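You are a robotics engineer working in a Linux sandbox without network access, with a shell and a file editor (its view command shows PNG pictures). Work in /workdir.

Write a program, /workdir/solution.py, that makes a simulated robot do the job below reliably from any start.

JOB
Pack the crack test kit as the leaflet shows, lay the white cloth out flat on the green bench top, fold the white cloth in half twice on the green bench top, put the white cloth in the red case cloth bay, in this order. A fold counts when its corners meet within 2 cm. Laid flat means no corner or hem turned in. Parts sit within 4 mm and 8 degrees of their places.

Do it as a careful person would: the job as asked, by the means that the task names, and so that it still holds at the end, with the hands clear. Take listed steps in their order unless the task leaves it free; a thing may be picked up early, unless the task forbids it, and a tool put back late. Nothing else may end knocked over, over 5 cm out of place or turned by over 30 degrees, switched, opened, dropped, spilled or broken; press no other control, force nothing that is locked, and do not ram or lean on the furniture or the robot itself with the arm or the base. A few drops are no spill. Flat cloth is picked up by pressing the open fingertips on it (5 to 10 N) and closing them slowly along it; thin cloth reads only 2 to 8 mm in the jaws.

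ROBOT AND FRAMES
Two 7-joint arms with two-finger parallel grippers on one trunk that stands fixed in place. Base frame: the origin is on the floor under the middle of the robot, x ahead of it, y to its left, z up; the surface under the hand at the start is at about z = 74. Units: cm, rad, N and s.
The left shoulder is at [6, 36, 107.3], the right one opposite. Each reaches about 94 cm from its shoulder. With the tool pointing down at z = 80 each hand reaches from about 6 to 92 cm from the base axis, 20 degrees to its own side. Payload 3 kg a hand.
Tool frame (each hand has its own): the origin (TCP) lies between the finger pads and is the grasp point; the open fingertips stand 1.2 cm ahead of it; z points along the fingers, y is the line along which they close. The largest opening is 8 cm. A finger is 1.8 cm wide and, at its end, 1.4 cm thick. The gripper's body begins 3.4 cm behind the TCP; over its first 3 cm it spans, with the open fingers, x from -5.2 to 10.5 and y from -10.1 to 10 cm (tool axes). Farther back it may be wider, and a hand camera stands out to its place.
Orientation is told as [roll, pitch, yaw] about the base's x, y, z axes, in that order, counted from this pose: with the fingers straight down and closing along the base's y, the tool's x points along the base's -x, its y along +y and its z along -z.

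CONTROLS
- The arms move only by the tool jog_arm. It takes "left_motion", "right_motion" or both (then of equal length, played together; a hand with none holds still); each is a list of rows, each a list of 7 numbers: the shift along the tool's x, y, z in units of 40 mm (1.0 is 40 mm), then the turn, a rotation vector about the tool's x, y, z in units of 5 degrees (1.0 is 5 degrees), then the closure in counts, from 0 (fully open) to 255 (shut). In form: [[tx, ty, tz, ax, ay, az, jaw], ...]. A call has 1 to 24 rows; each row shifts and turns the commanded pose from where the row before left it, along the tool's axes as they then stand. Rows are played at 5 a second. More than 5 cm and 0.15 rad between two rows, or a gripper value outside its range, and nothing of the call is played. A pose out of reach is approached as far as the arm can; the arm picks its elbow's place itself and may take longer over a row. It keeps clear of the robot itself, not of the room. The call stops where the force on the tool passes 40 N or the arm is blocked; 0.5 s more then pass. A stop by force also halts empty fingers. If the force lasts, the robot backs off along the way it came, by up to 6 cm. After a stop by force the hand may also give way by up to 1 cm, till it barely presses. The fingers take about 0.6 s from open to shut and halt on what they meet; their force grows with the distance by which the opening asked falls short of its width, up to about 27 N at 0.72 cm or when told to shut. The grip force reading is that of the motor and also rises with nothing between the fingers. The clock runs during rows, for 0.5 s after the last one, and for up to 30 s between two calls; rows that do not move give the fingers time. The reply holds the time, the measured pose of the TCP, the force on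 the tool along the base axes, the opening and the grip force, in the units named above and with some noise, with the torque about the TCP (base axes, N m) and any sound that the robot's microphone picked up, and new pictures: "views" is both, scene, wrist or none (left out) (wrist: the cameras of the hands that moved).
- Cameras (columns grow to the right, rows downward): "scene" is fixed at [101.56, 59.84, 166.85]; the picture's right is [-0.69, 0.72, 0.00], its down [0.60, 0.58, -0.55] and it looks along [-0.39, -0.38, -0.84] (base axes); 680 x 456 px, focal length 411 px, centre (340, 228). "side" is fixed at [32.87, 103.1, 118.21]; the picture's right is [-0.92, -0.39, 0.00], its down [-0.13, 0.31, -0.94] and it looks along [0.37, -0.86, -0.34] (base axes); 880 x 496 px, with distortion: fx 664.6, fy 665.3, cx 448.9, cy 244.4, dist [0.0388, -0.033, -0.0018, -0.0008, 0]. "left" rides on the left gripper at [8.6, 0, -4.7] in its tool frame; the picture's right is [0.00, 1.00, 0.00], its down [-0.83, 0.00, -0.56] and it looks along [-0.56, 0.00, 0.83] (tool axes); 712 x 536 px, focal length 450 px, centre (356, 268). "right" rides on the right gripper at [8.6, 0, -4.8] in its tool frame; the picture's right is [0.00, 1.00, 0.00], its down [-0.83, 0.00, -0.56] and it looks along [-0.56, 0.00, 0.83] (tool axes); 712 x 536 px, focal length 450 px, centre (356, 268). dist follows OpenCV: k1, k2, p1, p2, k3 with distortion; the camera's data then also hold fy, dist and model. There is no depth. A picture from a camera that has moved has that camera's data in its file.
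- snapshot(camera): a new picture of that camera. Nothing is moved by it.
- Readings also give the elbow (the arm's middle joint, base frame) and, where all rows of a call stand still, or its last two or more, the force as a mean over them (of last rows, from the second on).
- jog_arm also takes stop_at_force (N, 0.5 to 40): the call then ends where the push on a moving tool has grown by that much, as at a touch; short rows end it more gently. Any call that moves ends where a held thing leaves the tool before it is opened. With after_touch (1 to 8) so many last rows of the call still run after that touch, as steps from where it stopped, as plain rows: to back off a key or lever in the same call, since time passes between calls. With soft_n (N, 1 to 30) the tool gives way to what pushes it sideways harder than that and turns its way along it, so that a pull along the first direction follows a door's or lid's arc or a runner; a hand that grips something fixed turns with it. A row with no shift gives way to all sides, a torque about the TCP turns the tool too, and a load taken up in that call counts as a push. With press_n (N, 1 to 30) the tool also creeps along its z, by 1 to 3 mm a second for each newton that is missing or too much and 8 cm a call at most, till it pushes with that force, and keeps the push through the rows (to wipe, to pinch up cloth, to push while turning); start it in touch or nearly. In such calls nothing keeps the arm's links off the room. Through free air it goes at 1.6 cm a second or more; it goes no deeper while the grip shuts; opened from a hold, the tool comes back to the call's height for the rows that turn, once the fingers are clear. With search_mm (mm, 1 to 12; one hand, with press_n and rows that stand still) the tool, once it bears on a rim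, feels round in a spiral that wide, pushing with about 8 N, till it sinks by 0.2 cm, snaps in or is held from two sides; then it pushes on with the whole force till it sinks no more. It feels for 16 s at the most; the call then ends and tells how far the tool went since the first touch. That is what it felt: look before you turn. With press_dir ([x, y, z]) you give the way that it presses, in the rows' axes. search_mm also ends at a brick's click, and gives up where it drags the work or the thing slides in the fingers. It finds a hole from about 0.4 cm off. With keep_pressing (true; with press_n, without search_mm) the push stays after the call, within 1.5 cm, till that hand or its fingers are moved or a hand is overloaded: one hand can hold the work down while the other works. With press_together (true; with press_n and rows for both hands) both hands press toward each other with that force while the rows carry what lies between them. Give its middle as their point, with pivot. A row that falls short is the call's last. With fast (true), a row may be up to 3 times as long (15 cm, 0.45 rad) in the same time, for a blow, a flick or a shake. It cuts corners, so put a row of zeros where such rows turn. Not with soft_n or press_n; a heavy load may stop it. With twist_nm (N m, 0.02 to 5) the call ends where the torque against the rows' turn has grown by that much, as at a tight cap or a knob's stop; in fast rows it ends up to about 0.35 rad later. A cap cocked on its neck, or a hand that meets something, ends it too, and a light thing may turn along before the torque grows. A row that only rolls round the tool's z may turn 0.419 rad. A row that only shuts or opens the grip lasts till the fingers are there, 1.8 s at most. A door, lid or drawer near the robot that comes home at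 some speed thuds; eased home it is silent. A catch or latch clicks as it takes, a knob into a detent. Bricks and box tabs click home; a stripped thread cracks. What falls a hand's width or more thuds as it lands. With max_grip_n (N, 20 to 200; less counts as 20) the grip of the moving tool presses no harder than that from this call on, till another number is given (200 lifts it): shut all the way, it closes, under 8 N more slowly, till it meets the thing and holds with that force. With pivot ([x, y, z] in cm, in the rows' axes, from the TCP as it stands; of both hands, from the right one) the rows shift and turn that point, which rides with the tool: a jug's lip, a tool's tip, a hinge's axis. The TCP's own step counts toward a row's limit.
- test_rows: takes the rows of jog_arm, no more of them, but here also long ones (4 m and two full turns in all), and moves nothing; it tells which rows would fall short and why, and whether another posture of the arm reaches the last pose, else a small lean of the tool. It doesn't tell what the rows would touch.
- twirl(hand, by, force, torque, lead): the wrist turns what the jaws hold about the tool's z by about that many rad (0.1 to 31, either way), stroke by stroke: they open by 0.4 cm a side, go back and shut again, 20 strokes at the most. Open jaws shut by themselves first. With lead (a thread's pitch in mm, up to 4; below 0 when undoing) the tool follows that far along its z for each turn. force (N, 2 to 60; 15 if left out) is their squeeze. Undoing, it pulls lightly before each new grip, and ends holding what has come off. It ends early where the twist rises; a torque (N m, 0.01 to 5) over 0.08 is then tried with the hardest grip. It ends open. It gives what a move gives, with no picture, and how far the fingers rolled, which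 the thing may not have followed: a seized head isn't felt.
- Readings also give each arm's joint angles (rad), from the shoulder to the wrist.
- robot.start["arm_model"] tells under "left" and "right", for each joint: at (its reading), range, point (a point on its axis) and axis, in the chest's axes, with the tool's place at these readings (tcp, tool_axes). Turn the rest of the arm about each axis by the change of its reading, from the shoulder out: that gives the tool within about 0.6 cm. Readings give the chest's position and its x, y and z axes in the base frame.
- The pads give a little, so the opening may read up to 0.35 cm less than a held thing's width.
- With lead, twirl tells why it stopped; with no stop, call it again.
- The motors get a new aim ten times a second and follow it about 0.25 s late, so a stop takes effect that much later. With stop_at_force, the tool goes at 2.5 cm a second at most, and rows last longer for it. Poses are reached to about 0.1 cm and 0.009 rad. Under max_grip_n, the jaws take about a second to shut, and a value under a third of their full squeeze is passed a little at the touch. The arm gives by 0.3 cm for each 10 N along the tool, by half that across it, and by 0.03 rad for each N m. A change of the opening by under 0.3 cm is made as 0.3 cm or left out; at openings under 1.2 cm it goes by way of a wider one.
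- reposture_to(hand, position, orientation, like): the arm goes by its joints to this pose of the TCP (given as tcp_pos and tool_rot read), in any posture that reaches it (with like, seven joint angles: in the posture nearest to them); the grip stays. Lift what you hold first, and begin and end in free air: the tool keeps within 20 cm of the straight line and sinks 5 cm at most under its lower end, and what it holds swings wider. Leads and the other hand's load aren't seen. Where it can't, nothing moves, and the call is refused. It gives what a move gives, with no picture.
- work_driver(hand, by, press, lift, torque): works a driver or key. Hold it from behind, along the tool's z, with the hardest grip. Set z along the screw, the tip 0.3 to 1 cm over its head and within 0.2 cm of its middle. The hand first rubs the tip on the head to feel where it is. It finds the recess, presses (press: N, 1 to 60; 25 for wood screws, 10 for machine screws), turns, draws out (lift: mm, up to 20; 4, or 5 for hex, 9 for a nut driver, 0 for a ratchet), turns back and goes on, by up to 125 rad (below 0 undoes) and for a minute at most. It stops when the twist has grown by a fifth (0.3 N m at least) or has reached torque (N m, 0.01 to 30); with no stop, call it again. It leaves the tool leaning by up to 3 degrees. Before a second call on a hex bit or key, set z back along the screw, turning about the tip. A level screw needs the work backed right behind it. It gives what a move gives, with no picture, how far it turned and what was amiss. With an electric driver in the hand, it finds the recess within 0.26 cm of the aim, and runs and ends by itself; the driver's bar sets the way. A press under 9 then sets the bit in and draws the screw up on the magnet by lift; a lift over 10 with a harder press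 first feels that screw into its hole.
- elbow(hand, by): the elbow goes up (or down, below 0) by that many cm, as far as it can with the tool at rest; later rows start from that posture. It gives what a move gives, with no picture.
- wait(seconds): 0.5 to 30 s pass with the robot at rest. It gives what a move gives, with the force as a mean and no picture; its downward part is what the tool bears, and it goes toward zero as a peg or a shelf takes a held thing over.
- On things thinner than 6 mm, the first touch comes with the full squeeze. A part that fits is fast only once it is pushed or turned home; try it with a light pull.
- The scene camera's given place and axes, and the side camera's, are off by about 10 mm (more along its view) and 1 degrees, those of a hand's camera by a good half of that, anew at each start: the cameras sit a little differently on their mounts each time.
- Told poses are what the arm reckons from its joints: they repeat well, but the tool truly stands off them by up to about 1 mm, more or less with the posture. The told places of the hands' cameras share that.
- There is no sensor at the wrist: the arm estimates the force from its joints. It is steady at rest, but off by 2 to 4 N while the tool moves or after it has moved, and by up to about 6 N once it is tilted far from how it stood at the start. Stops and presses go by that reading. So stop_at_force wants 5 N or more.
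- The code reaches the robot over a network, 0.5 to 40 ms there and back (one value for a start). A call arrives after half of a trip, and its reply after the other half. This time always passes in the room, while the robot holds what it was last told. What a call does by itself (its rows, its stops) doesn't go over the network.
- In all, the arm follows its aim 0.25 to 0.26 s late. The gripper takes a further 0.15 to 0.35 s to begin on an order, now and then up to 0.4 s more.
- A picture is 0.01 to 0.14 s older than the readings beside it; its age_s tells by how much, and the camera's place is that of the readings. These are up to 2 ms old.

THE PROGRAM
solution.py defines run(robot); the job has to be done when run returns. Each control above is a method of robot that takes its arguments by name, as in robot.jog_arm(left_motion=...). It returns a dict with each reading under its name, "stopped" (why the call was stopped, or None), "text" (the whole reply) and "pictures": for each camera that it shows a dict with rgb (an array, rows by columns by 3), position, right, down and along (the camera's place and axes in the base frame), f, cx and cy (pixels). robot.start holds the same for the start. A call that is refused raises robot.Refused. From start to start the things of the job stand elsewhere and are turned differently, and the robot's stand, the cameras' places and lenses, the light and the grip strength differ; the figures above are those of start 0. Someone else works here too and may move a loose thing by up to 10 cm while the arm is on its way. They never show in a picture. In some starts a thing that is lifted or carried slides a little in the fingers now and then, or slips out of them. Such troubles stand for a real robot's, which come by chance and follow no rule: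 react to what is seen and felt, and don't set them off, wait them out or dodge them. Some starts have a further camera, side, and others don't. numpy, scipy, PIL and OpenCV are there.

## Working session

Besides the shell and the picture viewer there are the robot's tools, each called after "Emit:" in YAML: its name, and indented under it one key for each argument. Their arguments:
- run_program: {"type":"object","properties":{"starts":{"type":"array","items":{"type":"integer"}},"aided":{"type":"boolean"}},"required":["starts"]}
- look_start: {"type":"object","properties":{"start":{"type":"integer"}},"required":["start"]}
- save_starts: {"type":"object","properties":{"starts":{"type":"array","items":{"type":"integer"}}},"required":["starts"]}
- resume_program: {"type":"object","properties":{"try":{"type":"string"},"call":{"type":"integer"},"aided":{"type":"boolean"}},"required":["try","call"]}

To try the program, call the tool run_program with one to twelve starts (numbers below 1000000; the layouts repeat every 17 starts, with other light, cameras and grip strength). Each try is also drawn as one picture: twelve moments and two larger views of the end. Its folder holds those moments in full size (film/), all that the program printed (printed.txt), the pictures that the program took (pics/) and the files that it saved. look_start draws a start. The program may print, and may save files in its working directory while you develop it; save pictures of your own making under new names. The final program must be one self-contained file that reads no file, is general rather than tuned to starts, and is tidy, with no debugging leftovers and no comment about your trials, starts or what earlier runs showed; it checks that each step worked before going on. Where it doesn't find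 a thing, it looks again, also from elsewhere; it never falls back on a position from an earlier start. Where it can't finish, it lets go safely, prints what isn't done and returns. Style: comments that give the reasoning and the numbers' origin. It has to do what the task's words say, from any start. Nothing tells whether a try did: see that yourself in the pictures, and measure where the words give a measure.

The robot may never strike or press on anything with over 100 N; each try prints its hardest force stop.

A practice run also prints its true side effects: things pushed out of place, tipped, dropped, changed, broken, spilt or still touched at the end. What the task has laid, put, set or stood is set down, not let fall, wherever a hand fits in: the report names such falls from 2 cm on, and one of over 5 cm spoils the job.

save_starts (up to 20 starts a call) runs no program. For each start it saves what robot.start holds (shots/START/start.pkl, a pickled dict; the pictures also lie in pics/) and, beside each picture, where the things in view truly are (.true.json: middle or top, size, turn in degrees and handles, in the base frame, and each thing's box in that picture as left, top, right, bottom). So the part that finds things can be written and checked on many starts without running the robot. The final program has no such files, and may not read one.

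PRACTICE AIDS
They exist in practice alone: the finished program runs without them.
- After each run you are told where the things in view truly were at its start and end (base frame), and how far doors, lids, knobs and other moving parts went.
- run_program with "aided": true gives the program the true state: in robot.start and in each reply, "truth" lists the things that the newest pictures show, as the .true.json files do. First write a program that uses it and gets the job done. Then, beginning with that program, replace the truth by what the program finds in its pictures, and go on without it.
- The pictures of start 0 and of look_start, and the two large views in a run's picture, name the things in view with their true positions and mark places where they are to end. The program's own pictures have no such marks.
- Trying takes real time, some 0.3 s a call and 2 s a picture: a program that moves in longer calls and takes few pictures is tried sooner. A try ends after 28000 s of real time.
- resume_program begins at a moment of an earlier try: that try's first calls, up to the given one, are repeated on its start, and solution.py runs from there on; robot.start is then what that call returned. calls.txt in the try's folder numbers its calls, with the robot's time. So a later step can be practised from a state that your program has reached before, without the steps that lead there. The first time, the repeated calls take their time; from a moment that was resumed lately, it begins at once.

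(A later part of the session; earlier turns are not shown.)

```bash
cd /workdir; wc -l dev/m[0-9]*.py dev/t1.py dev/t_log.py; cat dev/m1_motion.py
```

```text
  171 dev/m1_motion.py
  112 dev/m2_room.py
  168 dev/m3_vision.py
  315 dev/m4_things.py
  152 dev/m5_place.py
  263 dev/m6_pack.py
  127 dev/m7_sheet.py
  496 dev/m8_cloth.py
   22 dev/t1.py
   57 dev/t_log.py
 1883 total
import math
from dataclasses import dataclass, replace

import cv2
import numpy as np
from scipy import ndimage
from scipy.optimize import least_squares
from scipy.spatial.transform import Rotation

BENCH_Z = 74.0
HANDS = ("left", "right")
OTHER = {"left": "right", "right": "left"}
SHOULDER = {"left": np.array([6.0, 36.0, 107.3]), "right": np.array([6.0, -36.0, 107.3])}
TOOL_DOWN = np.diag([-1.0, 1.0, -1.0])
UP = np.array([0.0, 0.0, 1.0])
FINGERTIP = 1.2


class Unfinished(Exception):
    """A step cannot be completed."""


def unit(v):
    v = np.asarray(v, float)
    return v / np.maximum(np.linalg.norm(v, axis=-1, keepdims=True), 1e-9)


def heading(angle):
    return np.array([math.cos(angle), math.sin(angle)])


def wrap(angle, period=2 * math.pi):
    return (angle + period / 2) % period - period / 2


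def at(xy, z):
    return np.array([xy[0], xy[1], z], float)


def turn_z(angle):
    c, s = math.cos(angle), math.sin(angle)
    return np.array([[c, -s, 0.0], [s, c, 0.0], [0.0, 0.0, 1.0]])


@dataclass(frozen=True)
class Pose:
    """A tool pose: place of the TCP, heading, forward tilt of the fingers, sideways roll, opening."""
    p: np.ndarray
    yaw: float = 0.0
    tilt: float = 0.0
    roll: float = 0.0
    gap: float = 8.0

    @property
    def axes(self):
        angles = np.stack(np.broadcast_arrays(self.roll, -self.tilt, self.yaw), -1)
        return Rotation.from_euler("xyz", angles).as_matrix() @ TOOL_DOWN

    def but(self, **changes):
        return replace(self, **changes)

    def moved(self, by):
        return replace(self, p=self.p + by)

    def at_height(self, z):
        return replace(self, p=at(self.p, z))

    def toward(self, other, share):
        return Pose(*(a + (b - a) * share for a, b in zip(
            (self.p, self.yaw, self.tilt, self.roll, self.gap),
            (other.p, other.yaw, other.tilt, other.roll, other.gap))))


class Arms:
    def __init__(self, robot):
        self.robot = robot
        self.reply = robot.start
        self.aim = {}
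        for hand in HANDS:
            self.aim[hand] = Pose(np.zeros(3))
            gap = 0.0 if self.reply[hand + "_grip_force"] > 5 else min(8.0, self.width(hand) + 0.02)
            self.aim[hand] = self.measured(hand).but(gap=gap)

    def width(self, hand):
        return self.reply[hand + "_width"]

    def force(self, hand):
        return np.array(self.reply.get(hand + "_mean force", self.reply[hand + "_wrist_force"]), float)

    def measured(self, hand):
        roll, pitch, yaw = self.reply[hand + "_tool_rot"]
        aim = self.aim[hand]
        return Pose(np.array(self.reply[hand + "_tcp_pos"], float), aim.yaw + wrap(yaw - aim.yaw), -pitch, roll, aim.gap)

    def _steps(self, paths, step, turn):
        now = {hand: self.aim[hand] for hand in paths}
        steps = []
        for goals in zip(*paths.values()):
            goals = dict(zip(paths, goals))
            count = 1
            for hand, goal in goals.items():
                a = now[hand]
                angle = math.hypot(abs(goal.yaw - a.yaw) + abs(goal.roll - a.roll), goal.tilt - a.tilt)
                count = max(count, math.ceil(np.linalg.norm(goal.p - a.p) / step - 1e-6), math.ceil(angle / turn))
            steps += [{hand: now[hand].toward(goals[hand], i / count) for hand in goals} for i in range(1, count + 1)]
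            now = goals
        return steps

    def _rows(self, hand, steps):
        rows, before = [], self.aim[hand]
        for poses in steps:
            pose, axes = poses[hand], before.axes
            turn = Rotation.from_matrix(axes.T @ pose.axes).as_rotvec(degrees=True)
            closure = min(255.0, max(0.0, 255 * (1 - pose.gap / 8)))
            rows.append([float(v) for v in (*(axes.T @ (pose.p - before.p) / 4), *(turn / 5), closure)])
            before = pose
        return rows

    def _follow(self, hand, now):
        """Where the arm fell short or crept, later rows count from where it is. Errors under 0.25 cm
        and 0.013 rad are only the joints' friction, and the command itself is still the aim."""
        aim = self.aim[hand]
        if np.linalg.norm(aim.p - now.p) > 0.25:
            aim = aim.but(p=now.p)
        if Rotation.from_matrix(aim.axes.T @ now.axes).magnitude() > 0.013:
            aim = now.but(p=aim.p)
        self.aim[hand] = aim

    def play(self, paths, step=4.0, turn=0.13, **options):
        """Moves the hands through their lists of poses, in step. Returns why it stopped, or None."""
        steps = self._steps(paths, step, turn)
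        for first in range(0, len(steps), 24):
            chunk = steps[first:first + 24]
            lines = {hand: [self.aim[hand]] + [poses[hand] for poses in chunk] for hand in paths}
            self.reply = self.robot.jog_arm(**{hand + "_motion": self._rows(hand, chunk) for hand in paths}, **options)
            stopped = self.reply["stopped"]
            if "press_n" not in options and any(np.linalg.norm(self.measured(hand).p - line[-1].p) > 2.0 for hand, line in lines.items()):
                stopped = stopped or "the arm fell short"
            for hand, line in lines.items():
                self.aim[hand] = line[-1]
                now = self.measured(hand)
                if stopped:
                    fine = [a.toward(b, s) for a, b in zip(line, line[1:]) for s in np.linspace(0, 1, 11)]
                    self.aim[hand] = min(fine, key=lambda q: np.linalg.norm(q.p - now.p) + 5 * abs(q.yaw - now.yaw) + 5 * abs(q.tilt - now.tilt))
                self._follow(hand, now)
            if stopped:
                return stopped
        return None

    def would_reach(self, paths):
        steps = self._steps(paths, 400.0, 10.0)
        return "fall short" not in self.robot.test_rows(**{hand + "_motion": self._rows(hand, steps) for hand in paths})["text"]

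    def twist(self, hand):
        """The upper arm's roll: 0 with the elbow up. The arm lets it drift to keep other joints off their ends."""
        return abs(self.reply[hand + "_joint angles"][2])

    def reposture(self, hand, pose, like):
        try:
            self.reply = self.robot.reposture_to(hand=hand, position=pose.p.tolist(), orientation=[pose.roll, -pose.tilt, pose.yaw], like=like)
        except self.robot.Refused:
            return
        self.aim[hand] = pose.but(gap=self.aim[hand].gap)
        self._follow(hand, self.measured(hand))

    def move(self, hand, *poses, **options):
        return self.play({hand: list(poses)}, **options)

    def set_gap(self, hand, gap, **options):
        self.aim[hand] = self.aim[hand].but(gap=gap)
        return self.move(hand, self.aim[hand], **options)
```

```bash
cd /workdir; cat dev/m8_cloth.py
```

```text
# ---------------------------------------------------------------- handling the cloth

class Mishap(Exception):
    """The cloth has got away, or an arm was stopped while it held it."""


TOUCH_Z = BENCH_Z + FINGERTIP + 0.3
HOVER_Z = 88.0
# Where the right hand's camera looks for the cloth, from the case's middle.
CLOTH_VIEWS = [(4, -58), (4, -80), (4, -36), (22, -58)]


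def see_cloth(w, hand="right", near=None, distance=50):
    """Looks where the cloth should be, then from other headings and places till all of it is seen."""
    low, high = (w.near_edge + 0.4, w.case.middle[1] - 98.5), (w.near_edge + 60.5, w.case.middle[1] + 10)
    views, places = [], [w.case.xy(offset) for offset in CLOTH_VIEWS]
    xy = places.pop(0) if near is None else near
    for yaw in (0.0, 0.7, -0.7, 0.0, 0.7, -0.7):
        views.append(w.look_at(hand, xy, distance, yaw))
        sheet = Sheet(views, low, high, BENCH_Z + 0.3, [w.case.footprint] + w.leaflet[:1])
        if sheet.whole:
            return sheet
        hand, distance, xy = "right", 50, sheet.middle if sheet.found or not places else places.pop(0)
    raise Unfinished("the cloth is not to be seen")


def leaned(pose, toward):
    """The pose with the fingers swung toward a level vector, by its length in rad."""
    axes = Rotation.from_rotvec(np.cross(at(toward, 0), UP)).as_matrix() @ pose.axes
    roll, pitch, yaw = Rotation.from_matrix(axes @ TOOL_DOWN).as_euler("xyz")
    return pose.but(yaw=pose.yaw + wrap(yaw - pose.yaw), tilt=-pitch, roll=roll)


def within_reach(hand, pose):
    """The pose with the fingers swung outward where the arm is too short, and inward where it is too close."""
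    outward = unit(pose.p[:2] - SHOULDER[hand][:2])
    options = [leaned(pose, outward * lean) for lean in sorted(np.arange(-0.7, 0.46, 0.05), key=abs)]
    return options[np.argmax(np.minimum(Postures(hand, options).elbow_spare, 0.5))]


def level_reach(hand, pose):
    """The same by tilting alone, so that both fingertips stay equally high."""
    options = [pose.but(tilt=pose.tilt + tilt) for tilt in np.arange(0, 0.46, 0.05)]
    return options[np.argmax(np.minimum(Postures(hand, options).elbow_spare, 0.7))]


def facing(middle, z, span, angle=0.0, lean=0.0, splay=0.0, turns=(0.0, 0.0), reach=within_reach):
    """Both hands shut, span apart and facing each other, the fingers closing along the heading angle.
    They lean toward that heading, are splayed so that the wrists stand apart, and turned each by its own."""
    poses = {}
    for hand, side, turn in zip(HANDS, (1, -1), turns):
        pose = Pose(at(middle + side * span / 2 * left_of(heading(angle)), z), angle - side * math.pi / 2 + turn, splay, gap=0.0)
        poses[hand] = reach(hand, leaned(pose, lean * heading(angle)))
    return poses


def opened(poses, gap):
    return {hand: pose.but(gap=gap) for hand, pose in poses.items()}


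def paths(stations):
    return {hand: [poses[hand] for poses in stations] for hand in stations[0]}


def carry(w, stations, step, **options):
    """Takes the hands that hold the cloth through these poses."""
    stopped = w.arms.play(paths(stations), step=step, **options)
    if (stopped and "stop_at_force" not in options) or min(map(w.arms.width, stations[0])) < 0.05:
        raise Mishap(stopped)
    return stopped


def close_up(w, view, xy, z=BENCH_Z + 0.2):
    """The cloth within 7 cm of xy."""
    return Sheet([view], np.maximum(xy - 7, (w.near_edge + 0.3, -999)), xy + 7, z)


def hover(w, sheet, poses):
    """Brings the hands over these poses. Returns what each sees of the cloth under it, or None where
    one was stopped or the cloth has been moved since it was seen."""
    for hand in HANDS:
        if hand not in poses or w.arms.twist(hand) > 1.0:
            w.park(hand)
    for hand in reversed(HANDS):
        if hand in poses and w.travel(hand, poses[hand].at_height(HOVER_Z)):
            return None
    seen, spots = {}, sheet.inner_spots(1.0)
    for hand, pose in poses.items():
        view, near = w.look(hand), spots[np.linalg.norm(spots - pose.p[:2], axis=1) < 18]
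        if view.read(view.project(np.c_[near, np.full(len(near), BENCH_Z + 0.3)]), "bench").sum() > 12:
            return None
        seen[hand] = close_up(w, view, pose.p[:2])
    return seen


def press(w, poses, force):
    """Sets the fingertips on the cloth. The push takes about 2 s to build up; before that the pads slide."""
    arms = w.arms
    if arms.play({hand: [pose.moved(UP * 2.4)] for hand, pose in poses.items()}):
        return False
    arms.play({hand: [pose.moved(UP * 0.6)] for hand, pose in poses.items()}, step=0.7)
    return not arms.play({hand: [arms.aim[hand]] * 13 for hand in poses}, press_n=force)


def withdraw(w, hands):
    w.arms.play({hand: [w.arms.aim[hand].at_height(max(w.arms.aim[hand].p[2], HOVER_Z))] for hand in hands})


def slide(w, sheet, hand, pose, shift, turn):
    """Slides the cloth under the fingertips. It grips itself better than the bench, so its layers keep together."""
    if hover(w, sheet, {hand: pose}) and press(w, {hand: pose}, 6):
        start = w.arms.aim[hand]
        w.arms.move(hand, start.but(p=start.p + at(shift, 0), yaw=start.yaw + turn), step=1.0, turn=0.1, press_n=6)
    withdraw(w, [hand])


def unpinch(w, poses, shift=np.zeros(3)):
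    """Sets pinched cloth down and opens the fingers while they press on it, which draws the pleat flat."""
    arms = w.arms
    arms.play({hand: [pose.moved(UP * 0.2).but(gap=0.0)] for hand, pose in poses.items()}, step=0.7)
    start = {hand: arms.aim[hand] for hand in poses}
    arms.play({hand: [start[hand].moved(share * shift).but(gap=share * pose.gap) for share in (0, 0, 0, 0, 0, 0, 0.4, 0.6, 0.8, 1, 1, 1)]
               for hand, pose in poses.items()}, press_n=6)
    withdraw(w, poses)


def pinch(w, poses, force):
    """Pinches up the cloth, with one hand or both. Returns the hands that missed it; if any did, it is left lying."""
    arms = w.arms
    if not press(w, poses, force):
        withdraw(w, poses)
        return list(poses)
    last = [1.4] if VAR["two stage"] else [0.0, 0.0]
    for _ in range(3):
        # A pleat that buckles between the pads reads as a thing that left them, which ends the call.
        gaps = list(np.arange(max(arms.aim[hand].gap for hand in poses) - 0.5, 1.7, -1.0)) + last
        stopped = arms.play({hand: [arms.aim[hand].but(gap=min(gap, arms.aim[hand].gap)) for gap in gaps] for hand in poses}, press_n=force)
        if not stopped or "40 N" in stopped:
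            break
        for hand in poses:
            arms.aim[hand] = arms.aim[hand].but(gap=arms.width(hand))
    if VAR["two stage"]:
        arms.play({hand: [arms.aim[hand].moved(UP * (0.2 + 0.035 * force)).but(gap=gap) for gap in (arms.aim[hand].gap, 0.0, 0.0)] for hand in poses})
    arms.play({hand: [arms.aim[hand].at_height(TOUCH_Z + 2.3).but(gap=0.0)] for hand in poses}, step=1.0)
    missed = [hand for hand in poses if arms.width(hand) < 0.08]
    if missed:
        unpinch(w, poses)
    return missed


def drop_over_bench(w):
    """After a mishap: what still hangs in a hand is brought over the bench and laid down drawn out."""
    arms, middle = w.arms, np.array([w.near_edge + 12, w.case.middle[1] - 50])
    holding = [hand for hand in HANDS if arms.width(hand) > 0.05 and arms.aim[hand].gap == 0]
    for hand in HANDS:
        if hand not in holding:
            arms.set_gap(hand, 8.0)
            w.park(hand)
    if len(holding) == 2:
        span = np.linalg.norm(arms.aim["left"].p - arms.aim["right"].p)
        stations = [facing(middle, 114, span), facing(middle + [22, 0], TOUCH_Z + 2, span)]
    else:
        stations = [{hand: within_reach(hand, arms.aim[hand].but(p=at(xy, z), tilt=0.0, roll=0.0)) for hand in holding}
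                    for xy, z in ((arms.aim[holding[0]].p, 114), (middle, 120), (middle + [22, 8], TOUCH_Z + 2))] if holding else []
    if holding:
        arms.play(paths(stations), step=2.0)
        arms.play({hand: [arms.aim[hand].but(gap=8.0)] for hand in holding})
        withdraw(w, holding)


# ---------------------------------------------------------------- laying it flat

def corner_pinch(corner, partner, diagonal):
    """The pinch on a corner, facing the other corner. It closes along the diagonal or along the side hem;
    a corner that will not buckle one way does so the other. The outer pad stands on the very corner."""
    shared, side = sorted(corner.legs, key=lambda leg: -leg @ (partner.xy - corner.xy))
    inward = unit(side + shared) if diagonal else side
    across = left_of(inward) * np.sign(left_of(inward) @ shared)
    return Pose(at(corner.xy + (2.8 * inward if diagonal else 2.4 * inward + 1.1 * across), TOUCH_Z), bearing_of(across), gap=3.0)


def usable(w, hand, poses, spare, room):
    postures = Postures(hand, poses)
    return (postures.spare > spare) & (postures.clearance(w.obstacles()) > room)


def slid(xy, centre, shift, turn):
    return centre + shift + (xy - centre) @ turn_z(turn)[:2, :2].T


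def plan_pinches(w, sheet, pair, diagonal):
    """The least slide of the cloth after which the hands can pinch this pair of corners, left and right.
    Returns (cost, shift, turn, the pinches as the cloth now lies), or None."""
    line = bearing_of(pair[0].xy - pair[1].xy) - math.pi / 2
    pinches = {hand: corner_pinch(corner, partner, diagonal[hand]) for hand, corner, partner in zip(HANDS, pair, pair[::-1])}
    spots, moves = sheet.inner_spots(0.3)[::5], []
    for turn in np.arange(-4, 5) * 0.35:
        # Hands on a line more than 0.9 rad from the shoulders' line would cross the arms.
        if abs(wrap(line + turn)) < 0.9:
            shifts = lattice(np.arange(-30, 31, 2.0), np.arange(-36, 45, 2.0))
            places = slid(spots, sheet.middle, shifts[:, None], turn)
            on_bench = (places[..., 0] > w.near_edge) & (places[..., 0] < w.near_edge + 61) & (places[..., 1] > w.case.middle[1] - 99)
            places = np.concatenate([places, np.full(places.shape[:2] + (1,), BENCH_Z)], -1)
            free = np.min([column.distance(places).min(1) for column in [w.case.footprint] + w.leaflet[:1]], axis=0) > 2
            moves += [(np.linalg.norm(shift) + 30 * abs(turn), shift, turn) for shift, fine in zip(shifts, free & (on_bench.mean(1) > 0.9))
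                      if fine or not (turn or shift.any())]
    moves.sort(key=lambda move: move[0])
    for first in range(0, len(moves), 200):
        some = moves[first:first + 200]
        # A slide aims well inside the limits, since it is not exact.
        slack, fine = np.array([1.5 * (cost > 0) for cost, _, _ in some]), True
        for hand, side in zip(HANDS, (1, -1)):
            pose = pinches[hand]
            poses = [pose.but(p=at(slid(pose.p[:2], sheet.middle, shift, turn), TOUCH_Z), yaw=wrap(pose.yaw + turn + side * math.pi / 2) - side * math.pi / 2)
                     for _, shift, turn in some]
            fine &= usable(w, hand, poses, 0.5 + slack, 0.5 + slack * 0.5) & (np.array([q.p[0] for q in poses]) > w.near_edge + 3 + slack)
        if fine.any():
            return (*some[fine.argmax()], pinches)
    return None


def plan_lift(w, sheet, shunned, diagonal):
    """Chooses two corners that seem to share a hem; those near the shunned spots have been tried in vain."""
    corners, pairs = sheet.corners()[:6], []
    for a in corners:
        for b in corners:
            line = b.xy - a.xy
            astray = sum(1 - max(leg @ unit(line) * way for leg in corner.legs) for corner, way in ((a, 1), (b, -1)))
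            if 14 < np.linalg.norm(line) < CLOTH_SIDE + 1.5 and line[1] < 0.5 * np.linalg.norm(line):
                vain = sum(np.linalg.norm(corner.xy - xy) < 3 for corner in (a, b) for xy in shunned)
                pairs.append((a.doubt + b.doubt + 2 * astray + 0.3 * vain, (a, b)))
    best = None
    for doubt, pair in sorted(pairs, key=lambda option: option[0]):
        if best and doubt > best[0]:
            break
        plan = plan_pinches(w, sheet, pair, diagonal)
        if plan and (not best or doubt + 0.02 * plan[0] < best[0]):
            best = (doubt + 0.02 * plan[0], *plan[1:])
    if not best:
        raise Unfinished("no two corners of the cloth can be got at")
    return best[1:]


def slide_whole(w, sheet, shift, turn):
    """Slides the cloth by a spot on its leading side, so that it is pulled rather than pushed."""
    spots = sheet.inner_spots(2.0)
    lead = sheet.middle + 10 * unit(shift) / (1 + 5 * abs(turn))
    spots, options = spots[np.argsort(np.linalg.norm(spots - lead, axis=1))[:60]], []
    for hand in HANDS:
        starts = [Pose(at(xy, TOUCH_Z), yaw, gap=7.0) for xy in spots for yaw in np.arange(-1.8, 1.81, 0.3)]
        ends = [q.but(p=at(slid(q.p[:2], sheet.middle, shift, turn), TOUCH_Z), yaw=q.yaw + turn) for q in starts]
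        tips = np.array([[q.p[:2] + side * 4.2 * left_of(heading(q.yaw)) for side in (-1, 1)] for q in starts])
        fine = (sheet.read(sheet.depth, tips).min(1) > 1.5) & usable(w, hand, starts, 0.5, 0.5) & usable(w, hand, ends, 0.5, 0.5)
        options += [(np.linalg.norm(a.p[:2] - lead) + 2 * (hand == "left"), hand, a, b)
                    for a, b, ok in zip(starts, ends, fine) if ok and b.p[0] > w.near_edge + 6]
    if not options:
        raise Unfinished("no hand can slide the cloth")
    _, hand, start, end = min(options, key=lambda option: option[0])
    slide(w, sheet, hand, start, (end.p - start.p)[:2], turn)


def laying_line(w, turns):
    """The y along which the cloth is laid: as far left as case and leaflet allow, for the left arm's reach."""
    ys = w.case.middle[1] + np.arange(-43, -56, -1.0)
    room = [Postures("left", [facing(np.array([w.near_edge + x, y]), TOUCH_Z, 35, turns=turns, reach=level_reach)["left"]
                              for x in (25, 31, 38)]).clearance(w.obstacles()).min() for y in ys]
    return ys[np.argmax(np.minimum(room, 1.4))]


def spread(w, diagonal):
    """Hangs the cloth by the two corners in front of the bench, draws the hem taut, and wipes the cloth
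    over the bench's edge. A hem that touched down on the top first would stay tucked under."""
    turns = (diagonal["left"] * math.pi / 4, -diagonal["right"] * math.pi / 4)
    arms, edge, y = w.arms, w.near_edge, laying_line(w, turns)
    left, right = (arms.aim[hand].p[:2] for hand in HANDS)
    apart = np.linalg.norm(left - right)
    span = np.clip(apart, 29, 32)

    def held(x, z, span, **options):
        return facing(np.array([edge + x, y]), z, span, turns=turns, **options)

    half_way = ((left + right) / 2 + [edge + 14, y]) / 2
    carry(w, [facing(half_way, 100, (span + apart) / 2, (bearing_of(left - right) - math.pi / 2) / 3, turns=turns),
              held(14, 114, span), held(-3.2, 114, span)], 3.0)
    for _ in range(2):
        if span < 32.3:
            carry(w, [held(-3.2, 114, CLOTH_SIDE - 1.5)], 0.4, stop_at_force=6)
            span = arms.aim["left"].p[1] - arms.aim["right"].p[1]
    span -= 0.7
    # The tips that stick out under the fingers would roll under if they touched while still moving on.
    carry(w, [held(x, z, span) for x, z in ((-3.2, 114), (-3.2, 105), (11.5, 103), (24.5, 90))] + [held(36, 79, span, reach=level_reach)], 2.0)
    unpinch(w, opened(held(35.5, TOUCH_Z, span, reach=level_reach), 3.6), np.array([2.4, 0, 0]))
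    return np.array([edge + 22, y])


def is_flat(sheet):
    short, _, blunt = sheet.misfit(0.0, CLOTH_SIDE, CLOTH_SIDE)
    return sheet.area > 0.965 * CLOTH_SIDE ** 2 and short < 1.2 and blunt < 1.2


def lay_flat(w):
    """Returns the cloth as seen lying flat."""
    near, shunned, diagonal = None, [], {"left": True, "right": False}
    for _ in range(12):
        sheet = see_cloth(w, near=near)
        if is_flat(sheet):
            return sheet
        shift, turn, pinches = plan_lift(w, sheet, shunned, diagonal)
        near = sheet.middle + shift
        if turn or shift.any():
            slide_whole(w, sheet, shift, turn)
            continue
        pinches = {hand: pose.but(yaw=wrap(pose.yaw + side * math.pi / 2) - side * math.pi / 2) for (hand, pose), side in zip(pinches.items(), (1, -1))}
        if hover(w, sheet, pinches):
            missed = pinch(w, pinches, 7)
            for hand in missed:
                shunned.append(pinches[hand].p[:2])
                diagonal[hand] = not diagonal[hand]
            if not missed:
                near, shunned = spread(w, diagonal), []
    raise Unfinished("the cloth does not lie flat")


# ---------------------------------------------------------------- folding

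def pinch_middle_line(w, sheet):
    """Pinches both ends of the flat cloth's middle line. Returns whether both hands hold it."""
    corners, angle = sheet.quad(0.0)
    near_left, near_right, far_right, far_left = corners
    ahead, inward = heading(angle), -left_of(heading(angle))
    spots = {"left": (near_left + far_left) / 2 + 1.6 * inward, "right": (near_right + far_right) / 2 - 1.6 * inward}
    poses = {hand: level_reach(hand, Pose(at(spots[hand], TOUCH_Z), angle - side * math.pi / 2, gap=VAR["gap1"])) for hand, side in zip(HANDS, (1, -1))}
    seen = hover(w, sheet, poses)
    if not seen:
        return False
    # A stripe begins at the middle line, on the side away from the blue hem, and marks it better than the outline does.
    near, far = (sheet.read(sheet.blue, np.linspace(a, b, 40)[4:-4] + way * STRIPE / 2 * ahead).mean()
                 for a, b, way in ((near_left, near_right, 1), (far_left, far_right, -1)))
    for hand, side in zip(HANDS, (1, -1)):
        error = seen[hand].stripe(spots[hand] + 0.4 * side * inward, ahead) + math.copysign(STRIPE / 2, far - near)
        poses[hand] = poses[hand].moved(at(error * ahead, 0))
    return not pinch(w, poses, 12)


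def fold_to_strip(w, sheet):
    """The cloth is lifted by its middle line, so that the halves hang with their corners together, and wiped
    over the bench's edge. Returns the strip as seen, its crease on the far side."""
    arms, edge, y = w.arms, w.near_edge, w.case.middle[1] - 45
    for _ in range(4):
        if pinch_middle_line(w, sheet):
            break
        sheet = see_cloth(w, near=sheet.middle)
        if not is_flat(sheet):
            raise Mishap("the cloth no longer lies flat")
    else:
        raise Mishap("the first fold was not pinched")
    left, right = (arms.aim[hand].p[:2] for hand in HANDS)
    span = np.linalg.norm(left - right)
    # Fingers that point back let the cloth trail without a kink, and keep the wrists off the shoulders.
    way = [facing(np.array([edge + x, y]), z, span, lean=-0.4) for x, z in ((-1.7, 95), (-1.7, 83), (3.8, 77.5), (18, 76.9), (28, 76.9))]
    carry(w, [facing((left + right) / 2, 95, span, bearing_of(left - right) - math.pi / 2), way[0]], 2.0)
    carry(w, way[1:], 1.5)
    # The pinched ridge is let go and pushed over by the rear fingers.
    arms.play({hand: [arms.aim[hand].but(gap=2.6)] * 2 for hand in HANDS})
    arms.play({hand: [arms.aim[hand].moved(np.array(way)) for way in ((3, 0, 0.3), (5, 0, 2.5))] for hand in HANDS}, step=0.8)
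    withdraw(w, HANDS)
    return see_cloth(w, near=np.array([edge + 20, y]), distance=42)


# In the second fold the hands stand 1.7 cm inside the strip's sides, splayed so that the wrists clear each other.
INSET = 1.7
SPAN = CLOTH_SIDE / 2 - 2 * INSET
SPLAY = 0.2


def over_strip(corner, angle, ahead, z, lean=0.0):
    """Both hands over the strip that runs from this near right corner toward the heading angle."""
    middle = corner + ahead * heading(angle) + CLOTH_SIDE / 4 * left_of(heading(angle))
    return facing(middle, z, SPAN, angle, lean, SPLAY, reach=level_reach)


def folding_margin(w, corner, angle):
    """The arms' least margin, in cm of reach or room, for folding the strip that lies there."""
    stations = paths([over_strip(corner, angle, 34, TOUCH_Z), over_strip(corner, angle, 20, 86), over_strip(corner, angle, -4, 77)])
    postures = {hand: Postures(hand, poses) for hand, poses in stations.items()}
    return min(min(posture.spare.min(), posture.clearance(w.obstacles()[:-len(w.case.columns)] + [w.case.footprint]).min())
               - 3 * (stations[hand][0].tilt - SPLAY) for hand, posture in postures.items())


def folding_place(w):
    """Where the strip's near right corner is to lie, so that an inexact slide still leaves it in reach."""
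    corners = lattice(max(w.near_edge, 33) + np.array([5.0, 3.0, 1.5]), w.case.middle[1] - np.arange(47, 58, 1.5))
    return max(corners, key=lambda corner: round(min(folding_margin(w, corner + shift, 0.0) for shift in ((0.7, 0.7), (0.7, -0.7))), 1))


def pinch_far_end(w, sheet, angle):
    """Pinches both layers of the strip's far end. So near a free end the lower one buckles along.
    Returns whether both hands hold it."""
    ahead, right = heading(angle), -left_of(heading(angle))
    far_right, (depth, gap) = sheet.quad(angle)[0][2], VAR["end"][:2]
    poses = opened(over_strip(far_right, angle, -depth, TOUCH_Z), gap)
    seen = hover(w, sheet, poses)
    if not seen:
        return False
    sideways = seen["right"].edge(far_right - depth * ahead, right)
    for hand, pose in poses.items():
        poses[hand] = pose.moved(at(seen[hand].edge(pose.p[:2] + depth * ahead + (hand == "left") * right, ahead) * ahead + sideways * right, 0))
    return not pinch(w, poses, 10)


def fold_to_square(w, sheet):
    """The strip is turned to point away from the robot, and its far end is brought over to the near one.
    Returns the square as seen, the second crease on the far side and the first on the left."""
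    arms, place, angle = w.arms, folding_place(w), -math.pi / 2
    for _ in range(6):
        corners, angle = sheet.quad(angle)
        middle = corners.mean(0)
        if abs(angle) > 0.1 or np.linalg.norm(corners[1] - place) > 3 or corners[1][0] < w.near_edge + 0.8 or folding_margin(w, corners[1], angle) < 0:
            goal = place + (CLOTH_SIDE / 2, np.linalg.norm(corners[0] + corners[3] - corners[1] - corners[2]) / 4)
            slide(w, sheet, "right", Pose(at(middle, TOUCH_Z), angle + math.pi / 2), goal - middle, -angle)
            middle, angle = goal, 0.0
        elif pinch_far_end(w, sheet, angle):
            break
        sheet = see_cloth(w, near=middle, distance=44)
    else:
        raise Mishap("the second fold was not pinched")
    # Pinching and lifting draw the strip on by about 2.3 cm, so the near end is looked for anew from above it.
    corner = corners[1] + 2.3 * heading(angle)
    carry(w, [over_strip(corner, angle, ahead, z) for ahead, z in ((28, 83), (22, 86), (15, 85), (8.5, 82))], 1.8)
    ahead, left = heading(angle), left_of(heading(angle))
    seen = {hand: close_up(w, w.look(hand), corner + across * left) for hand, across in zip(HANDS, (14, 2))}
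    ends = {hand: -seen[hand].edge(corner + across * left, -ahead) for hand, across in zip(HANDS, (14, 2))}
    corner = corner + ends["right"] * ahead
    corner = corner - seen["right"].edge(corner + 1.5 * ahead, -left) * left
    angle += np.clip((ends["right"] - ends["left"]) / 12, -0.05, 0.05)
    note("near end", corner, angle, ends)
    # The upper corners are laid 0.3 cm inward, since the way into the bay draws the top layer outward.
    corner, landing = corner + 0.3 * left, VAR["end"][2]
    carry(w, [over_strip(corner, angle, landing + back, z, 0.5) for back, z in ((4, 80.5), (2.4, 78.5), (0, 77.7))], 1.3)
    # The pinched end stays turned back, but springs up as the fingers part. They get behind it and comb
    # it over, 0.6 cm above the layers; the left hand passes higher, over the bulge of the first crease.
    arms.play({hand: [arms.aim[hand].but(gap=2.6)] * 2 for hand in HANDS})
    comb = [opened(over_strip(corner, angle, landing + back, z, lean), 8.0) for back, z, lean in ((0.4, 78, 0.25), (0.4, 76.7, 0), (-10, 76.7, 0))]
    for poses in comb[1:]:
        poses["left"] = poses["left"].moved(UP * 0.8)
    arms.play(paths(comb), step=0.8)
    withdraw(w, HANDS)
    return see_cloth(w, near=corner + CLOTH_SIDE / 4 * (ahead + left), distance=36)


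# ---------------------------------------------------------------- into the bay

def see_in_bay(w):
    views = [w.look_at("left", w.case.xy(Case.BAY), 36, yaw) for yaw in (0.0, -0.8)]
    return Sheet(views, w.case.middle - [21, 24], w.case.middle + [7.5, 21], Case.FLOOR + 0.7)


def put_in_bay(w, sheet):
    """Hanging from one point the square would fall into pleats. So it is turned with its second crease
    toward the case, taken by that crease and drawn low over the case's right wall."""
    arms, case, off = w.arms, w.case, VAR["off"]
    slant = max(off / 9.25 * 0.8, 0.08)
    way = [(-4.3 + off + (y - 11.8) * slant - 1.8 * min(1, (11.8 - y) / 14) * (off < 1), y, z) for y, z in ((-28, 78), (-20, 85), (-9, 85), (-2, 81.5), (5, 79), (11.8, 77.3))]
    before, ahead, angle = case.xy((max(way[0][0] - off, -11.5), -38)), case.yaw + math.pi / 2, 0.0
    for gap, inside in VAR["wall"] * 2:
        corners, angle = sheet.quad(angle)
        middle = corners.mean(0)
        if np.linalg.norm(middle - before) > 3 or abs(angle - ahead) > 0.15:
            slide(w, sheet, "left", Pose(at(middle, TOUCH_Z + 0.3), angle - math.pi / 2), before - middle, ahead - angle)
            sheet, angle = see_cloth(w, "left", before, 36), ahead
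            note_cloth("turned")
            corners, angle = sheet.quad(angle)
        # One finger stands on the bench as a wall; the other rolls the crease against it.
        crease = (corners[2] + corners[3]) / 2 - off * left_of(heading(angle))
        grasp = {"left": Pose(at(crease + (gap / 2 - inside) * heading(angle), TOUCH_Z + 0.3), angle - math.pi / 2, gap=gap)}
        if hover(w, sheet, grasp) and not pinch(w, grasp, 10):
            break
        sheet = see_cloth(w, "left", before, 36)
    else:
        raise Mishap("the crease was not pinched")
    carry(w, [{"left": Pose(at(case.xy((x, y)), z), case.yaw, gap=0.0)} for x, y, z in way], 1.2)
    arms.set_gap("left", 2.6)
    withdraw(w, ["left"])
    bay = case.xy(Case.BAY)
    for _ in range(3):
        sheet = see_in_bay(w)
        if not sheet.found:
            break
        if (np.abs((sheet.outline - bay) @ turn_z(case.yaw)[:2, :2]) < Case.BAY_HALF).all():
            return sheet
        note_cloth("dropped")
        corners, angle = sheet.quad(ahead)
        slide(w, sheet, "left", Pose(at(corners.mean(0), TOUCH_Z + 0.6), angle - math.pi / 2), bay - corners.mean(0), ahead - angle)
    raise Unfinished("the cloth does not lie within the bay")
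```

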